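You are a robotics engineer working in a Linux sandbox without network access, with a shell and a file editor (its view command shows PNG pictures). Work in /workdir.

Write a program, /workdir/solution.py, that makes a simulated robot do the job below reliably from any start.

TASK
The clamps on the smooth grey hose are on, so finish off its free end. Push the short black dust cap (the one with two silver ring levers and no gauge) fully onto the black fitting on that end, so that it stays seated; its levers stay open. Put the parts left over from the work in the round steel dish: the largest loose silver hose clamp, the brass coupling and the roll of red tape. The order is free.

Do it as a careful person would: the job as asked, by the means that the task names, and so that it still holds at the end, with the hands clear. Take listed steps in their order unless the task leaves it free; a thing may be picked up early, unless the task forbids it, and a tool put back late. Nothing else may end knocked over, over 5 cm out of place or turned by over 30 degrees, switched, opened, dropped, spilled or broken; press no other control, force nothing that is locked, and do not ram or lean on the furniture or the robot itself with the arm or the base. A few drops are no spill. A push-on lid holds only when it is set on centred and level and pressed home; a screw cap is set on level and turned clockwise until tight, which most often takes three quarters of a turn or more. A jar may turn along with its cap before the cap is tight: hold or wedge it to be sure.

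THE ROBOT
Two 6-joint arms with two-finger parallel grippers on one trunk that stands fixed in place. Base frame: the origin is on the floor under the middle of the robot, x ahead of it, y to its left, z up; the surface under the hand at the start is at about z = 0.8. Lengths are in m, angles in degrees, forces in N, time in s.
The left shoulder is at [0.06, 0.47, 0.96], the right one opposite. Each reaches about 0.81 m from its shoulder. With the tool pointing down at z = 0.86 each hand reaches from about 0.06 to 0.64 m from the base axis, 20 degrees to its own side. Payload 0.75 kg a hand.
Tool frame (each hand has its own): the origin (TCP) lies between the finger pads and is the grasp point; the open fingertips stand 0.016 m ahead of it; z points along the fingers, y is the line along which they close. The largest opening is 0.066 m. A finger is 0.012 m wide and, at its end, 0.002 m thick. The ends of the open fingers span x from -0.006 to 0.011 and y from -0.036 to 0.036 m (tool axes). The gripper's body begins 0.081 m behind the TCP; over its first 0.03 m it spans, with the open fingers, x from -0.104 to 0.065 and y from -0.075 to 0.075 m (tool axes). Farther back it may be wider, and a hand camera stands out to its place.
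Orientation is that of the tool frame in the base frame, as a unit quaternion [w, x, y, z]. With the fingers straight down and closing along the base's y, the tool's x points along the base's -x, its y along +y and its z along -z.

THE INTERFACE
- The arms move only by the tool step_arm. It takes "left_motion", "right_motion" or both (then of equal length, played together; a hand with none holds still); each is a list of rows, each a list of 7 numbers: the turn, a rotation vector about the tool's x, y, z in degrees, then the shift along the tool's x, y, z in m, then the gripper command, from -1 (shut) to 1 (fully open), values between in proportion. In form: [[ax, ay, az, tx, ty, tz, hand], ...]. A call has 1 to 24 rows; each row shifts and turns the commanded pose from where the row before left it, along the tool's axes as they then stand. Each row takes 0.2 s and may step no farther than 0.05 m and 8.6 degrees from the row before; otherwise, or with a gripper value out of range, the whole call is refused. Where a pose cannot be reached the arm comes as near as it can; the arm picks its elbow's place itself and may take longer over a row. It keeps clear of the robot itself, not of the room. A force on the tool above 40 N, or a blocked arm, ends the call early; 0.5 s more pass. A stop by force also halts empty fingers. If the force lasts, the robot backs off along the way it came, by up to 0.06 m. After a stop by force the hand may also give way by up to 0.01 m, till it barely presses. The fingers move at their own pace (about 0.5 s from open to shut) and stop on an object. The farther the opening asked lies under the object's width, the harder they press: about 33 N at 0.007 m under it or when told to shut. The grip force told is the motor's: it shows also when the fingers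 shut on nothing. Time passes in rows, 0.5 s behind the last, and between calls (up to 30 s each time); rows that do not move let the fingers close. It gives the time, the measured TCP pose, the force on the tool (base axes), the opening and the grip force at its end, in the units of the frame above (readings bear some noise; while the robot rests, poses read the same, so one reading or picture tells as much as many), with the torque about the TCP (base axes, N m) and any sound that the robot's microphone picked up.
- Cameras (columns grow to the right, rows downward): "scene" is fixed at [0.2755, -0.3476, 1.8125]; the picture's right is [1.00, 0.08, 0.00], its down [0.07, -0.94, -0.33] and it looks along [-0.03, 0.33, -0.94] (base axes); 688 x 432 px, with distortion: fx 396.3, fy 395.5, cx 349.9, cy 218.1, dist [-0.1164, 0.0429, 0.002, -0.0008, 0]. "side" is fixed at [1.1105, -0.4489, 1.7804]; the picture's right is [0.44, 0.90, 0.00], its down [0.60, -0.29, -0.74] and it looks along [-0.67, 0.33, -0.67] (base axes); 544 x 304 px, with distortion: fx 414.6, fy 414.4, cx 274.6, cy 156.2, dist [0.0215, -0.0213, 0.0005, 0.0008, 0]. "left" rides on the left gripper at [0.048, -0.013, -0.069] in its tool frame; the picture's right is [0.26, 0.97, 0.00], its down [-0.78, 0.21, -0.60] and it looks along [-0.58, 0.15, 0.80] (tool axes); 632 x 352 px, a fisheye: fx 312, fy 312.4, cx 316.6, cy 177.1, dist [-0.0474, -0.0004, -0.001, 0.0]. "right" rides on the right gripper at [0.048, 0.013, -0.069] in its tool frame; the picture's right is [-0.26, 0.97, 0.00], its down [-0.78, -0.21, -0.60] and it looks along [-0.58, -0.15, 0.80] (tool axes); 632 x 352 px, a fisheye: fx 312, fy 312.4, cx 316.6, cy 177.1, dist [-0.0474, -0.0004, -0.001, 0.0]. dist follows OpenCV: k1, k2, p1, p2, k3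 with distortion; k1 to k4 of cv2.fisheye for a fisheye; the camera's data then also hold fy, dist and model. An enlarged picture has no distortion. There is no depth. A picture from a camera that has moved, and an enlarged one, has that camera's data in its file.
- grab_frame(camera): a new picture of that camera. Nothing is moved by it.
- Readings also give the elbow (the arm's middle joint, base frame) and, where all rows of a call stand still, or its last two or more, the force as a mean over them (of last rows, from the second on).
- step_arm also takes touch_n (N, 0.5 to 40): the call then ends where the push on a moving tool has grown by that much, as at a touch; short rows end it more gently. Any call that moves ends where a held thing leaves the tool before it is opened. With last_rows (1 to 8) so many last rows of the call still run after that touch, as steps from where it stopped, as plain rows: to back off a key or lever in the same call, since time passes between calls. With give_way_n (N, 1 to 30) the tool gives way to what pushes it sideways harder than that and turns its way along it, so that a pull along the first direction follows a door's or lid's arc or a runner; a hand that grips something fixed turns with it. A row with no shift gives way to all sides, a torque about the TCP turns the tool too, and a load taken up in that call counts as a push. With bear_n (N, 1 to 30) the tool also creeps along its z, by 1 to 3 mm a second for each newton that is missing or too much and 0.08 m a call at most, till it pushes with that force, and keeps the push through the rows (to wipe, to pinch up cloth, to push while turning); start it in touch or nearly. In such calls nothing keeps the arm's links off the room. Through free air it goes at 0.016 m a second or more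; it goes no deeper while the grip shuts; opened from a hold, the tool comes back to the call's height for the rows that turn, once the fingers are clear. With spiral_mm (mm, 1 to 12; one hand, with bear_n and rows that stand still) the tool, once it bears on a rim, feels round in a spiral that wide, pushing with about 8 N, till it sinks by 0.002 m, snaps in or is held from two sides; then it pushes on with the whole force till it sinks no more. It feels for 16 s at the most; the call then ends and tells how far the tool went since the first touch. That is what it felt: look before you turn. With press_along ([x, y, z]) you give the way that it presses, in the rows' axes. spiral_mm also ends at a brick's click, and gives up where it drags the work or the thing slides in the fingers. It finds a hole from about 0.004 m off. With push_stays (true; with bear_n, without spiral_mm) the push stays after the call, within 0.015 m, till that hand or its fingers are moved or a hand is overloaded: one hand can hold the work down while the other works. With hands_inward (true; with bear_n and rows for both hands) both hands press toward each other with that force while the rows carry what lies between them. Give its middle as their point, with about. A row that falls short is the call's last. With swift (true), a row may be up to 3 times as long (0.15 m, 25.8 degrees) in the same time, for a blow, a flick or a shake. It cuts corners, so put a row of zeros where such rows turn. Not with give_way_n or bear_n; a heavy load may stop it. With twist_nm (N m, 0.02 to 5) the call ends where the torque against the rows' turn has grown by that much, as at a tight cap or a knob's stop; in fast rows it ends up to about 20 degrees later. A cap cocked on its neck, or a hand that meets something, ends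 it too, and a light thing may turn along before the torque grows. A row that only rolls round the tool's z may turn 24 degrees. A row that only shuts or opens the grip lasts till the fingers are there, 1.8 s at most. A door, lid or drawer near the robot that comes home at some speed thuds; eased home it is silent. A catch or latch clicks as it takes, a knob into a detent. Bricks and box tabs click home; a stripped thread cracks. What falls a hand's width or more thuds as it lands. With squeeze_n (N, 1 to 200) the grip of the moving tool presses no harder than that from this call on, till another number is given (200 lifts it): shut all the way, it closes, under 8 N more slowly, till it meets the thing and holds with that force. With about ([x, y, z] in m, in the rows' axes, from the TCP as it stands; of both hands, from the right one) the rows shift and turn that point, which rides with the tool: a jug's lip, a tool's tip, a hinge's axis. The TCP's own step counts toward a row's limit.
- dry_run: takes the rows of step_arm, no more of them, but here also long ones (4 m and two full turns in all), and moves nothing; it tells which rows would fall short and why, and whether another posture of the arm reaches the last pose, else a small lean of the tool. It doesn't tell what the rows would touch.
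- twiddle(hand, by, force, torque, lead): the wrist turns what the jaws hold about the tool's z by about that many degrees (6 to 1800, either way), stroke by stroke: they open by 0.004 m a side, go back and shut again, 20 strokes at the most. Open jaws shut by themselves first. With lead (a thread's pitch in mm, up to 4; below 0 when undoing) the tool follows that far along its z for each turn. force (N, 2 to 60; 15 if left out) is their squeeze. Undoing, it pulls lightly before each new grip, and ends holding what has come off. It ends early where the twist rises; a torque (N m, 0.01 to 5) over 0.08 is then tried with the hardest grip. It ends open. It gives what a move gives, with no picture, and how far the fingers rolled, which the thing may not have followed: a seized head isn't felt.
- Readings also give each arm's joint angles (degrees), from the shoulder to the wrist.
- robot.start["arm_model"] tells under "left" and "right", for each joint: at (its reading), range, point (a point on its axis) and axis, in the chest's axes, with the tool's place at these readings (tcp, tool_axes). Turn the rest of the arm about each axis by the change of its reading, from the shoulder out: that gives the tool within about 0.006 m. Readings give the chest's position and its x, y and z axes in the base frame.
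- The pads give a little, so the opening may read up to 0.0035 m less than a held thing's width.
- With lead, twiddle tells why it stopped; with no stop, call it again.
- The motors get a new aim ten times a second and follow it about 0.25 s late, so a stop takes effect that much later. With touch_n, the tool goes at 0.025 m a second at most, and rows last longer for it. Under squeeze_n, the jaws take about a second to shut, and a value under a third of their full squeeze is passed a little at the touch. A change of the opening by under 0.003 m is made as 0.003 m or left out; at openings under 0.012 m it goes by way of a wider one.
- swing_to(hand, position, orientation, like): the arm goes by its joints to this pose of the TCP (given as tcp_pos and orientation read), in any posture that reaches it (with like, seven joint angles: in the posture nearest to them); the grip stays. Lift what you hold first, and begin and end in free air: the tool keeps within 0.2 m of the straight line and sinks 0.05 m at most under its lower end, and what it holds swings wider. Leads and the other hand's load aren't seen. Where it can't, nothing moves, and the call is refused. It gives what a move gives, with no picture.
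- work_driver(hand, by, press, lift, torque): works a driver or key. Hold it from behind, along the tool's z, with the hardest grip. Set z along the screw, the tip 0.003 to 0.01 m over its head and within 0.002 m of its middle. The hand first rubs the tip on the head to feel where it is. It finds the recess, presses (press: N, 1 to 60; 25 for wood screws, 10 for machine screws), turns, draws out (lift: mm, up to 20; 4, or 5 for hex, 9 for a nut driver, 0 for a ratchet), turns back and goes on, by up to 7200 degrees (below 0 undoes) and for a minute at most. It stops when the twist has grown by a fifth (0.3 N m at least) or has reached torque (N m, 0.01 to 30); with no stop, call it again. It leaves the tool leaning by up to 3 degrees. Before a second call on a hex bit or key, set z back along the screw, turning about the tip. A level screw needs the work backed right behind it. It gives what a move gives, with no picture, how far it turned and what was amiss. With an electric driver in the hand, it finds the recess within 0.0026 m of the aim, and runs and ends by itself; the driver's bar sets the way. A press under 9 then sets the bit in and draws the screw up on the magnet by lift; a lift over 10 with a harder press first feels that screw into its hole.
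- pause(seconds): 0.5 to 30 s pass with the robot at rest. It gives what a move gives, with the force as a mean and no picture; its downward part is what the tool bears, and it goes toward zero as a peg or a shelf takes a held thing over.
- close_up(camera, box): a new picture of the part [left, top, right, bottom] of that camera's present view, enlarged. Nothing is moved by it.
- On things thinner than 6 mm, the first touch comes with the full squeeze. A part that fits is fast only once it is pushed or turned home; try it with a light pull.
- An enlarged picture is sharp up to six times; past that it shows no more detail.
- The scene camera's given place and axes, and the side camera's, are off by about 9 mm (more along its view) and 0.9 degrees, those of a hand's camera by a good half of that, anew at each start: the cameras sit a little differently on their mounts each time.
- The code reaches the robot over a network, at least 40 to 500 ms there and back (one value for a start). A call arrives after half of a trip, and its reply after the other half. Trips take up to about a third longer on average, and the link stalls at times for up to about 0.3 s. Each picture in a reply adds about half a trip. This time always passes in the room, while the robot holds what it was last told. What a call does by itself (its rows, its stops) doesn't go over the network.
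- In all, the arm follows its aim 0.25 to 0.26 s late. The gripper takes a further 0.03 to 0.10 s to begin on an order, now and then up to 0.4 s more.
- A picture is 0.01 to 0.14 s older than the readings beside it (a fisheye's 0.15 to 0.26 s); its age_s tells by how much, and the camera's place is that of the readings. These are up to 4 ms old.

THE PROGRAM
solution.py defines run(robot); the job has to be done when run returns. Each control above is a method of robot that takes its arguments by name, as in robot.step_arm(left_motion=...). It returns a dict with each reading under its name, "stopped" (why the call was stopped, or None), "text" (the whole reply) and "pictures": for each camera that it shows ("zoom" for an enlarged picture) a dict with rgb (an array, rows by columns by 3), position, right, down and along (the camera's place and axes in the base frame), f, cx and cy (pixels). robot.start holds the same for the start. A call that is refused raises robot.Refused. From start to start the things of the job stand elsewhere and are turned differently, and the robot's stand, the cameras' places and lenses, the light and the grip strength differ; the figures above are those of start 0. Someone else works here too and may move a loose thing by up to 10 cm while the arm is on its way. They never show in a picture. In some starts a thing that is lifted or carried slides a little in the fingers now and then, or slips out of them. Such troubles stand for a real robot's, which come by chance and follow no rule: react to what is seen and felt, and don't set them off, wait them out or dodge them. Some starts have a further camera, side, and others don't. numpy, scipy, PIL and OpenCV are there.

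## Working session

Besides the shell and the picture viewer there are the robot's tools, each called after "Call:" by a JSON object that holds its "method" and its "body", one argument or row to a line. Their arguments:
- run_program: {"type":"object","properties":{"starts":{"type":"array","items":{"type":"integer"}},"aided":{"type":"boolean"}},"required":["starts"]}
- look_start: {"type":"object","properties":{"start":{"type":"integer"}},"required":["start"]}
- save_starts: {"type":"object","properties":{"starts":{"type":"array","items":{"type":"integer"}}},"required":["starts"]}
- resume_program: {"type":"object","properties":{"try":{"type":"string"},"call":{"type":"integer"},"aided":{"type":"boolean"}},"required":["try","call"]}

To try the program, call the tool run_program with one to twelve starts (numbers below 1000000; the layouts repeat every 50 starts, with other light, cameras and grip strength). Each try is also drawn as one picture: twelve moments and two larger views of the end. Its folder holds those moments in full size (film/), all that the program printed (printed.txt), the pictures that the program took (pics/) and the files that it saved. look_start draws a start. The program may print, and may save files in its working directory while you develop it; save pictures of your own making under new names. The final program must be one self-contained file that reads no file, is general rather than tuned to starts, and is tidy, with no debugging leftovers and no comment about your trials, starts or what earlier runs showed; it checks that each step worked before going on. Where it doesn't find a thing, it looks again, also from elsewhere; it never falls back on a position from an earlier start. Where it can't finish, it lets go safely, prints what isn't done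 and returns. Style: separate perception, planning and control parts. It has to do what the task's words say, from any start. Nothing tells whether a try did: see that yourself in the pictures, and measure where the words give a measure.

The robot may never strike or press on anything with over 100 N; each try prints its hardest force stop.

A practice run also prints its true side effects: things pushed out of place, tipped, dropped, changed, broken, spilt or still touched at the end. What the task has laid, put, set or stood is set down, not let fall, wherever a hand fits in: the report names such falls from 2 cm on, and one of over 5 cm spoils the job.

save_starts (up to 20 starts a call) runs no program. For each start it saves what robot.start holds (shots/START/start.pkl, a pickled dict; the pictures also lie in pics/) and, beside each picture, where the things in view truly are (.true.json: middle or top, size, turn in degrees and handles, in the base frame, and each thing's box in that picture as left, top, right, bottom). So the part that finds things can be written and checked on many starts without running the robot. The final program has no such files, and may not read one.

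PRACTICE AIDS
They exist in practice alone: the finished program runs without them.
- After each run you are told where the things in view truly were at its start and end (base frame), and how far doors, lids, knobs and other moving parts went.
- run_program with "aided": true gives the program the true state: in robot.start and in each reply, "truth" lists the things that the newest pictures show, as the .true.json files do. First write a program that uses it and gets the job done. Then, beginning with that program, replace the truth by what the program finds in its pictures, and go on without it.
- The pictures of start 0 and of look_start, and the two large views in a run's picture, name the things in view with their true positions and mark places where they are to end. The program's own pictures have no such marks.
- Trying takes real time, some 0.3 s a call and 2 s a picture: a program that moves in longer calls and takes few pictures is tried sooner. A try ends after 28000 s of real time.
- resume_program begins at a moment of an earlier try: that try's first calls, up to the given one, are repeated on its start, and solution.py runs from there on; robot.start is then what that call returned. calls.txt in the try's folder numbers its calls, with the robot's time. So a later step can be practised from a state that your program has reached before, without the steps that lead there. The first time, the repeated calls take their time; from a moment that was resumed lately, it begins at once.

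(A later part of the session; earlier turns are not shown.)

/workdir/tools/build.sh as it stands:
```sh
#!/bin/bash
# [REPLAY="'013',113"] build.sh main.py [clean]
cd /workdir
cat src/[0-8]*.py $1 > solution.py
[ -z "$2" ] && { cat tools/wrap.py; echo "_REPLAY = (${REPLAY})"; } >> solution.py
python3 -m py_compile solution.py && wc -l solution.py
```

```bash
cd /workdir && cat src/10_geometry.py src/50_control.py src/45_linkage.py
```

```text
"""Puts the left-over clamp, coupling and tape in the steel dish and pushes the dust cap onto the hose's fitting.

Perception finds things by their looks from above and then fits solid models to close-ups from the hands' cameras.
Planning chooses holds, places to set things down and the way of the hose's end.
Control moves the arms, checks each step by sight, grip or sound, and tries again after a mishap.
"""

import re
from contextlib import suppress
from copy import copy
from dataclasses import dataclass
from functools import partial
from itertools import product

import cv2
import numpy as np
from scipy.optimize import least_squares
from scipy.spatial.transform import Rotation

# ---------------------------------------------------------------------------
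# Geometry
# ---------------------------------------------------------------------------

MM = 0.001
UP = np.array([0.0, 0.0, 1.0])


def mm(*lengths):
    return np.array(lengths, float) * MM


def unit(v):
    v = np.asarray(v, float)
    return v / np.maximum(np.linalg.norm(v, axis=-1, keepdims=True), 1e-12)


def heading(degrees):
    """The level unit vector with this bearing."""
    a = np.radians(degrees)
    return np.array([np.cos(a), np.sin(a), 0.0])


def bearing(v):
    return float(np.degrees(np.arctan2(v[1], v[0])))


def wrap(degrees):
    return (degrees + 180) % 360 - 180


def angle_between(a, b):
    return float(np.degrees(np.arccos(np.clip(unit(a) @ unit(b), -1, 1))))


def turn(axis, degrees):
    return Rotation.from_rotvec(unit(axis) * np.radians(degrees)).as_matrix()


def turn_onto(a, b):
    """The least rotation that takes direction a to direction b."""
    return turn(np.cross(a, b), angle_between(a, b))


class Pose:
    """A rigid motion; pose @ pose chains them and pose(points) applies one."""

    def __init__(self, p=(0, 0, 0), R=None):
        self.p = np.array(p, float)
        self.R = np.eye(3) if R is None else np.array(R, float)

    def __matmul__(self, other):
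        return Pose(self.p + self.R @ other.p, self.R @ other.R)

    def __call__(self, points):
        return np.asarray(points, float) @ self.R.T + self.p

    @staticmethod
    def from_vector(v):
        return Pose(v[:3], Rotation.from_rotvec(v[3:6]).as_matrix())

    def vector(self):
        return np.r_[self.p, Rotation.from_matrix(self.R).as_rotvec()]

    def inv(self):
        return Pose(-self.R.T @ self.p, self.R.T)

    def shifted(self, by):
        return Pose(self.p + by, self.R)

    def turned(self, R, about=None):
        about = self.p if about is None else about
        return Pose(about + R @ (self.p - about), R @ self.R)

    def gap_to(self, other):
        """Distance and angle in degrees to another pose."""
        angle = Rotation.from_matrix(self.R.T @ other.R).magnitude()
        return float(np.linalg.norm(other.p - self.p)), float(np.degrees(angle))

    def toward(self, other, share):
        rotvec = Rotation.from_matrix(self.R.T @ other.R).as_rotvec()
        return Pose(self.p + share * (other.p - self.p),
                    self.R @ Rotation.from_rotvec(share * rotvec).as_matrix())


def frame(p, x, z=UP):
    """The pose at p with this x axis and its z axis as near to z as can be."""
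    x = unit(x)
    y = unit(np.cross(z, x))
    return Pose(p, np.column_stack([x, y, np.cross(x, y)]))


def hand_pose(p, camera_side, pitch=0.0, roll=0.0):
    """Fingers down, the camera's side on that bearing; pitch leans the hand to that side, roll about it."""
    x = heading(camera_side)
    return frame(p, x, -UP).turned(turn(x, roll) @ turn(np.cross(UP, x), pitch))


def levelled(pose, about):
    """The pose turned about a point until its z axis stands upright."""
    return pose.turned(turn_onto(pose.R[:, 2], UP), about)


def ball(middle, radius):
    """Points on the surface of a sphere."""
    return middle + radius * unit([d for d in np.ndindex(3, 3, 3) if d != (1, 1, 1)] - np.ones(3))


def apart(a, b):
    """The level distance between points."""
    return np.linalg.norm((np.asarray(a) - b)[..., :2], axis=-1)


class View:
    """A picture with its lens and the camera's pose (x right, y down, z ahead)."""

    def __init__(self, picture):
        self.rgb = np.asarray(picture["rgb"])
        self.height, self.width = self.rgb.shape[:2]
        axes = np.column_stack([picture["right"], picture["down"], picture["along"]])
        self.pose = Pose(picture["position"], Rotation.from_matrix(axes).as_matrix())
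        self.f = np.array([picture["f"], picture.get("fy", picture["f"])], float)
        self.c = np.array([picture["cx"], picture["cy"]], float)
        self.model = picture.get("model") if picture.get("dist") is not None else None
        self.dist = np.array(picture["dist"], float) if self.model else None

    def project(self, points):
        """Pixels of points; those behind the camera come out far off the picture."""
        q = (np.asarray(points, float) - self.pose.p) @ self.pose.R
        ahead = q[..., 2:] > 1e-3
        xy = q[..., :2] / np.where(ahead, q[..., 2:], 1.0)
        r2 = np.sum(xy * xy, -1, keepdims=True)
        if self.model == "fisheye":
            r = np.sqrt(r2) + 1e-9
            t = np.arctan(r)
            xy = xy * t * np.polyval(np.r_[self.dist[3::-1], 1.0], t * t) / r
        elif self.model:
            k1, k2, p1, p2, k3 = self.dist
            x, y = xy[..., :1], xy[..., 1:]
            xy = xy * (1 + r2 * (k1 + r2 * (k2 + r2 * k3))) + np.concatenate(
                [2 * p1 * x * y + p2 * (r2 + 2 * x * x), p1 * (r2 + 2 * y * y) + 2 * p2 * x * y], -1)
            ahead = ahead & (r2 < 2.0)
        return np.where(ahead, xy * self.f + self.c, -1e4)

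    def rays(self, pixels):
        pixels = np.asarray(pixels, float)
        xy = ((pixels - self.c) / self.f).reshape(-1, 1, 2)
        if self.model == "fisheye":
            xy = cv2.fisheye.undistortPoints(xy, np.eye(3), self.dist[:4])
        elif self.model:
            xy = cv2.undistortPoints(xy, np.eye(3), self.dist)
        xy = xy.reshape(pixels.shape)
        return unit(np.concatenate([xy, np.ones_like(xy[..., :1])], -1)) @ self.pose.R.T

    def scale(self, point):
        """Pixels per metre at a point."""
        return self.f[0] / np.linalg.norm(point - self.pose.p)

    def shows(self, pixels, margin=2):
        u, v = pixels[..., 0], pixels[..., 1]
        return (u >= margin) & (v >= margin) & (u < self.width - 1 - margin) & (v < self.height - 1 - margin)


def sample(image, pixels):
    """Bilinear samples of an image at an array of pixels with two leading axes."""
    pixels = np.asarray(pixels, np.float32)
    return cv2.remap(image, pixels[..., 0], pixels[..., 1], cv2.INTER_LINEAR)


# ---------------------------------------------------------------------------
# Control: the arms and cameras
# ---------------------------------------------------------------------------

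FULL_OPENING = 0.066


class Mishap(Exception):
    """A step did not work out."""


class Stopped(Mishap):
    """The robot ended a move early."""


@dataclass
class Load:
    """What a hand holds: its pose in the tool frame, its width, and the hand poses that it was brought by."""

    kind: Kind
    held: Pose
    width: float
    trail: list


class Arm:
    """What is known of one arm: its readings, the pose that it was last told, its load and where its camera sits."""

    def __init__(self, name, start):
        self.name = name
        self.side = 1 if name == "left" else -1
        chest = Pose(start["chest position"], np.transpose(start["chest axes"]))
        self.linkage = Linkage(start["arm_model"][name], chest)
        self.shoulder = chest((0.06, 0.47 * self.side, 0))
        self.opening, self.load = FULL_OPENING, None
        self.read(start)
        self.aim = self.pose
        self.mount = self.pose.inv() @ View(start["pictures"][name]).pose
        self.mount_error = Pose()

    def read(self, reply):
        w, x, y, z = reply[self.name + "_orientation"]
        self.pose = Pose(reply[self.name + "_tcp_pos"], Rotation.from_quat([x, y, z, w]).as_matrix())
        self.width = reply[self.name + "_gripper_width"]
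        self.force = np.array(reply[self.name + "_ft_force"])
        self.joints = np.array(reply[self.name + "_joint angles"])[Linkage.TURNING]

    def strain(self):
        return self.linkage.strain(self.joints, self.pose, self.aim)

    def has(self, kind):
        return self.load is not None and self.load.kind is kind

    def carried(self):
        return self.pose @ self.load.held

    def fingers(self):
        return [(part, self.pose) for part in fingers_model(self.width)]

    def row(self, a, b):
        step = (a.inv() @ b).vector()
        return [*np.degrees(step[3:]).tolist(), *step[:3].tolist(), 2 * self.opening / FULL_OPENING - 1]


def shares(start, goal, pace):
    """Even shares of a way, in steps of at most the pace and of what a row may turn."""
    distance, angle = start.gap_to(goal)
    count = max(1, int(np.ceil(max(distance / pace, angle / 8.0))))
    return np.arange(1, count + 1) / count


def eased(start, goal):
    """A few small steps to the goal, and a rest there."""
    count = max(3, len(shares(start, goal, 0.015)))
    return [start.toward(goal, (i + 1) / count) for i in range(count)] + [goal] * 2


class Rig:
    """The robot's arms, cameras and microphone, in the base frame."""

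    def __init__(self, robot):
        self.robot = robot
        self.left, self.right = Arm("left", robot.start), Arm("right", robot.start)
        self.arms = {"left": self.left, "right": self.right}
        self.sounds = []

    def other(self, arm):
        return self.left if arm is self.right else self.right

    def ask(self, control, **arguments):
        try:
            reply = getattr(self.robot, control)(**arguments)
        except self.robot.Refused as refusal:
            raise Mishap(f"{control} was refused: {refusal}") from refusal
        self.sounds += re.findall("[a-z]+", str(reply.get("heard", "")))
        if "left_tcp_pos" in reply:
            for arm in self.arms.values():
                arm.read(reply)
        return reply

    def play(self, paths):
        """Plays a list of poses for each of the arms given; tells why the robot stopped, if it did."""
        count = max(len(path) for path in paths.values())
        for first in range(0, count, 24):
            legs = {arm: [arm.aim] + (path + path[-1:] * count)[first:min(first + 24, count)]
                    for arm, path in paths.items()}
            reply = self.ask("step_arm", **{arm.name + "_motion": [arm.row(a, b) for a, b in zip(leg, leg[1:])]
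                                            for arm, leg in legs.items()})
            short = {name: int(row) for name, row in re.findall(r"(\w+) hand out of reach\D*(\d+)", reply["text"])}
            for arm, leg in legs.items():
                arm.aim = leg[min([len(leg) - 1, *short.values()])]
            for arm in self.arms.values():
                if reply["stopped"] or arm.name in short:
                    arm.aim = arm.pose
            self.check_loads()
            if reply["stopped"] or short:
                return reply["stopped"]
        return None

    def check_loads(self):
        for arm in self.arms.values():
            if arm.load and arm.width < 0.5 * arm.load.width:
                name, arm.load = arm.load.kind.name, None
                raise Mishap(f"the {name} slipped out of the {arm.name} hand")

    def follow(self, paths):
        """Plays paths that nothing should stop."""
        stopped = self.play(paths)
        if stopped:
            raise Stopped(stopped)

    def move(self, arm, *goals, pace=0.035):
        starts = (arm.aim, *goals)
        self.follow({arm: [a.toward(b, share) for a, b in zip(starts, goals) for share in shares(a, b, pace)]})

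    def travel(self, goals):
        """Takes arms through free air to their goals, minding which way the wrists turn."""
        paths = {}
        for arm, goal in goals.items():
            marks = [swing(arm, arm.aim, goal, share) for share in (0, 0.5, 1)]
            count = 2 * max(len(shares(a, b, 0.035)) for a, b in zip(marks, marks[1:])) + 1
            paths[arm] = [swing(arm, arm.aim, goal, (i + 1) / count) for i in range(count)]
        self.follow(paths)
        for arm, goal in goals.items():
            if arm.pose.gap_to(arm.aim)[0] > 0.03:
                arm.aim = arm.pose
                self.move(arm, goal)

    def lead(self, arm, goal, within=0.002, tries=5):
        """Leads the soft arm on, by what it still lacks, until it reads the goal."""
        before = 0.0
        for attempt in range(tries):
            distance, angle = arm.pose.gap_to(goal)
            resting_on_something = attempt and arm.aim.p[2] < arm.pose.p[2] - 0.012
            if (distance < within and angle < 1.5) or resting_on_something:
                return
            closing_in = distance < min(0.005, 0.8 * before)
            step, before = arm.pose.toward(goal, 0.7 if closing_in else 1.0), distance
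            aim = Pose(arm.aim.p + step.p - arm.pose.p, step.R @ arm.pose.R.T @ arm.aim.R)
            ahead, turned = goal.gap_to(aim)
            self.move(arm, goal.toward(aim, min(1.0, 0.035 / (ahead + 1e-9), 8 / (turned + 1e-9))), pace=0.012)

    def unwind(self, arm):
        """Swings a wrist that has gone over into its other posture back, to the same pose."""
        base, shoulder, elbow, roll, bend, spin = arm.joints.tolist()
        if abs(roll) > 120:
            x, y, z, w = Rotation.from_matrix(arm.aim.R).as_quat().tolist()
            self.ask("swing_to", hand=arm.name, position=arm.aim.p.tolist(), orientation=[w, x, y, z],
                     like=[base, shoulder, 0.0, elbow, wrap(roll + 180), -bend, wrap(spin + 180)])

    def set_opening(self, arm, opening):
        if opening != arm.opening:
            arm.opening = float(opening)
            self.follow({arm: [arm.aim] * 3})

    def shut(self, arm, widths):
        """Shuts the fingers; tells whether they hold one of these widths, and opens them again where not."""
        before, arm.opening = arm.opening, 0.0
        holding = not self.play({arm: [arm.aim] * 3}) and widths[0] < arm.width < widths[1]
        if not holding:
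            self.set_opening(arm, before)
        return holding

    def corrected(self, view, camera):
        """Corrects a view's pose for how a hand's camera really sits."""
        if camera in self.arms:
            arm = self.arms[camera]
            view.pose = arm.pose @ arm.mount_error.inv() @ arm.pose.inv() @ view.pose
        return view

    def lens(self, camera):
        """The camera's whole view as it stands now, without a new picture."""
        view = View(self.robot.start["pictures"][camera])
        if camera in self.arms:
            view.pose = self.arms[camera].pose @ self.arms[camera].mount
        return self.corrected(view, camera)

    def fixed_cameras(self):
        return [camera for camera in ("scene", "side") if camera in self.robot.start["pictures"]]

    def picture(self, camera):
        return self.corrected(View(self.ask("grab_frame", camera=camera)["pictures"][camera]), camera)

    def close_up(self, camera, points):
        """An enlargement of the square round these points, moved to lie within the camera's picture."""
        lens = self.lens(camera)
        size = np.array([lens.width, lens.height])
        pixels = np.clip(lens.project(points), 0, size)
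        low, high = pixels.min(0), pixels.max(0)
        half = int(np.clip((high - low).max() / 2, 30, size.min() // 2))
        u, v = np.clip(np.round((low + high) / 2), half, size - half).astype(int).tolist()
        reply = self.ask("close_up", camera=camera, box=[u - half, v - half, u + half, v + half])
        return self.corrected(View(reply["pictures"]["zoom"]), camera)


# ---------------------------------------------------------------------------
# Planning: how an arm's joints carry its hand
# ---------------------------------------------------------------------------

class Linkage:
    """The six turning joints of an arm; angles in degrees."""

    TURNING = [0, 1, 3, 4, 5, 6]
    STIFFNESS = np.array([2.6, 2.5, 3.0, 1.8, 1.8, 0.26])  # N m a degree

    def __init__(self, model, chest):
        self.rest = np.array(model["at"])[self.TURNING]
        self.points = chest(model["point"])[self.TURNING]
        self.axes = unit(np.array(model["axis"])[self.TURNING]) @ chest.R.T
        self.tool = chest @ Pose(model["tcp"], Rotation.from_matrix(np.transpose(model["tool_axes"])).as_matrix())

    def forward(self, joints):
        """The tool's pose and its Jacobian."""
        link, axes, points = Pose(), [], []
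        for point, axis, angle in zip(self.points, self.axes, joints - self.rest):
            axes.append(link.R @ axis)
            points.append(link(point))
            link = link @ Pose().turned(turn(axis, angle), point)
        tool = link @ self.tool
        return tool, np.column_stack([np.cross(axes, tool.p - points), axes]).T

    def inverse(self, goal, joints):
        for _ in range(20):
            tool, jacobian = self.forward(joints)
            error = np.r_[goal.p - tool.p, Rotation.from_matrix(goal.R @ tool.R.T).as_rotvec()]
            joints = joints + np.degrees(np.linalg.solve(jacobian.T @ jacobian + 1e-6 * np.eye(6), jacobian.T @ error))
        return joints

    def strain(self, joints, pose, aim):
        """How far each joint's aim lies beyond its reading."""
        return self.inverse(self.forward(joints)[0] @ pose.inv() @ aim, joints) - joints

    def strained(self, joints, pose, strain):
        """The aim that strains the joints so."""
        return pose @ self.forward(joints)[0].inv() @ self.forward(joints + strain)[0]

    def strain_for(self, joints, force, lever):
        """The strain that bears a force at a point which lies by the lever from the TCP."""
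        return self.forward(joints)[1].T @ np.r_[force, np.cross(lever, force)] / self.STIFFNESS
```

```bash
cd /workdir && grep -H "While dealing\|Not done" runs/0[23456]*/printed.txt | sed 's#runs/##; s#/printed.txt##' | cut -c1-170 | tail -70
```

```text
033_start13:While dealing with the dust cap: the dust cap slipped out of the left hand.
033_start15:While dealing with the dust cap: the right hand lost sight of the dust cap.
033_start15:While dealing with the dust cap: the left hand lost sight of the dust cap.
033_start16:While dealing with the dust cap: the hose fitting slipped out of the right hand.
033_start3:While dealing with the dust cap: the dust cap slipped out of the right hand.
033_start3:While dealing with the dust cap: the dust cap is not where it was seen.
033_start3:While dealing with the dust cap: the dust cap is not where it was seen.
033_start3:While dealing with the dust cap: the dust cap is not where it was seen.
033_start3:While dealing with the dust cap: the dust cap is not where it was seen.
033_start3:While dealing with the dust cap: the dust cap is not where it was seen.
033_start3:Not done: the dust cap is not seated on the fitting.
034_start118:While dealing with the red tape: stopped in row 2 (left hand): the force on the tool passed its limit at 40 N (the readings are from after the stop); the com
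034_start118:While dealing with the dust cap: the right hand lost sight of the dust cap.
034_start118:While dealing with the dust cap: the right hand lost sight of the dust cap.
034_start118:While dealing with the dust cap: the right hand lost sight of the dust cap.
034_start118:While dealing with the dust cap: the right hand lost sight of the dust cap.
034_start118:While dealing with the dust cap: the right hand lost sight of the dust cap.
034_start118:While dealing with the dust cap: the right hand lost sight of the dust cap.
034_start118:Not done: the dust cap is not seated on the fitting.
034_start121:While dealing with the wide clamp: the wide clamp is not seen in the dish.
034_start121:While dealing with the wide clamp: the wide clamp is not seen in the dish.
034_start121:While dealing with the wide clamp: the wide clamp is not seen in the dish.
034_start127:While dealing with the red tape: the left hand lost sight of the red tape.
034_start130:While dealing with the brass coupling: the left hand lost sight of the brass coupling.
034_start132:While dealing with the brass coupling: the brass coupling slipped out of the left hand.
034_start132:While dealing with the dust cap: stopped in row 2 (right hand): the force on the tool passed its limit at 40 N (the readings are from after the stop); the co
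034_start132:While dealing with the dust cap: stopped in row 2 (right hand): the force on the tool passed its limit at 40 N (the readings are from after the stop); the co
034_start138:While dealing with the dust cap: the right hand lost sight of the dust cap.
034_start139:While dealing with the brass coupling: the brass coupling slipped out of the left hand.
035_start118:While dealing with the dust cap: the cap did not go home.
035_start118:While dealing with the dust cap: the cap did not go home.
035_start118:While dealing with the dust cap: the cap did not go home.
035_start118:While dealing with the dust cap: the right hand lost sight of the dust cap.
036_start101:While dealing with the brass coupling: the left hand lost sight of the brass coupling.
036_start110:While dealing with the red tape: the right hand lost sight of the red tape.
036_start110:While dealing with the red tape: something is under the red tape.
036_start110:While dealing with the red tape: something is under the red tape.
037_start202:While dealing with the brass coupling: the brass coupling slipped out of the left hand.
037_start202:While dealing with the brass coupling: the left hand lost sight of the brass coupling.
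037_start233:While dealing with the wide clamp: the left hand missed the wide clamp.
037_start233:While dealing with the wide clamp: the left hand missed the wide clamp.
037_start233:While dealing with the wide clamp: the left hand missed the wide clamp.
037_start233:While dealing with the wide clamp: the left hand missed the wide clamp.
037_start233:While dealing with the wide clamp: the left hand missed the wide clamp.
037_start233:While dealing with the wide clamp: the left hand missed the wide clamp.
037_start233:Not done: the wide clamp is not seen in the dish.
040_start308:While dealing with the brass coupling: the left hand lost sight of the brass coupling.
040_start318:While dealing with the brass coupling: the left hand lost sight of the brass coupling.
040_start337:While dealing with the brass coupling: the left hand lost sight of the brass coupling.
041_start416:While dealing with the brass coupling: stopped in row 4 (left hand): the force on the tool passed its limit at 40 N (the readings are from after the stop); t
041_start420:While dealing with the dust cap: the dust cap is not where it was seen.
041_start429:While dealing with the red tape: the left hand lost sight of the red tape.
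042_start416:While dealing with the brass coupling: the left hand lost sight of the brass coupling.
042_start420:While dealing with the dust cap: the dust cap is not where it was seen.
043_start110:While dealing with the brass coupling: the left hand lost sight of the brass coupling.
043_start310:While dealing with the brass coupling: the left hand lost sight of the brass coupling.
043_start310:While dealing with the red tape: something is under the red tape.
043_start420:While dealing with the brass coupling: the brass coupling has moved.
043_start70:While dealing with the red tape: the right hand lost sight of the red tape.
044_start110:While dealing with the brass coupling: the brass coupling has moved.
044_start310:While dealing with the red tape: the right hand lost sight of the red tape.
044_start84:While dealing with the wide clamp: the wide clamp slipped out of the left hand.
044_start84:While dealing with the red tape: the red tape is not seen in the dish.
044_start84:While dealing with the red tape: the red tape is not where it was seen.
044_start84:While dealing with the red tape: the red tape is not where it was seen.
044_start84:While dealing with the red tape: the red tape is not where it was seen.
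044_start84:While dealing with the red tape: the red tape is not where it was seen.
044_start84:While dealing with the red tape: the red tape is not where it was seen.
044_start84:Not done: the red tape is not seen in the dish.
046_start84:While dealing with the wide clamp: the wide clamp is not seen in the dish.
```

```bash
cd /workdir && tools/build.sh src/90_main.py clean && grep -c "REPLAY\|pickle\|open(" solution.py; python3 -c "import solution"; awk 'length>120' solution.py; cp solution.py exp/clean047.py; rm -rf exp/src047; cp -r src exp/src047
```

```text
1999 solution.py
0
```

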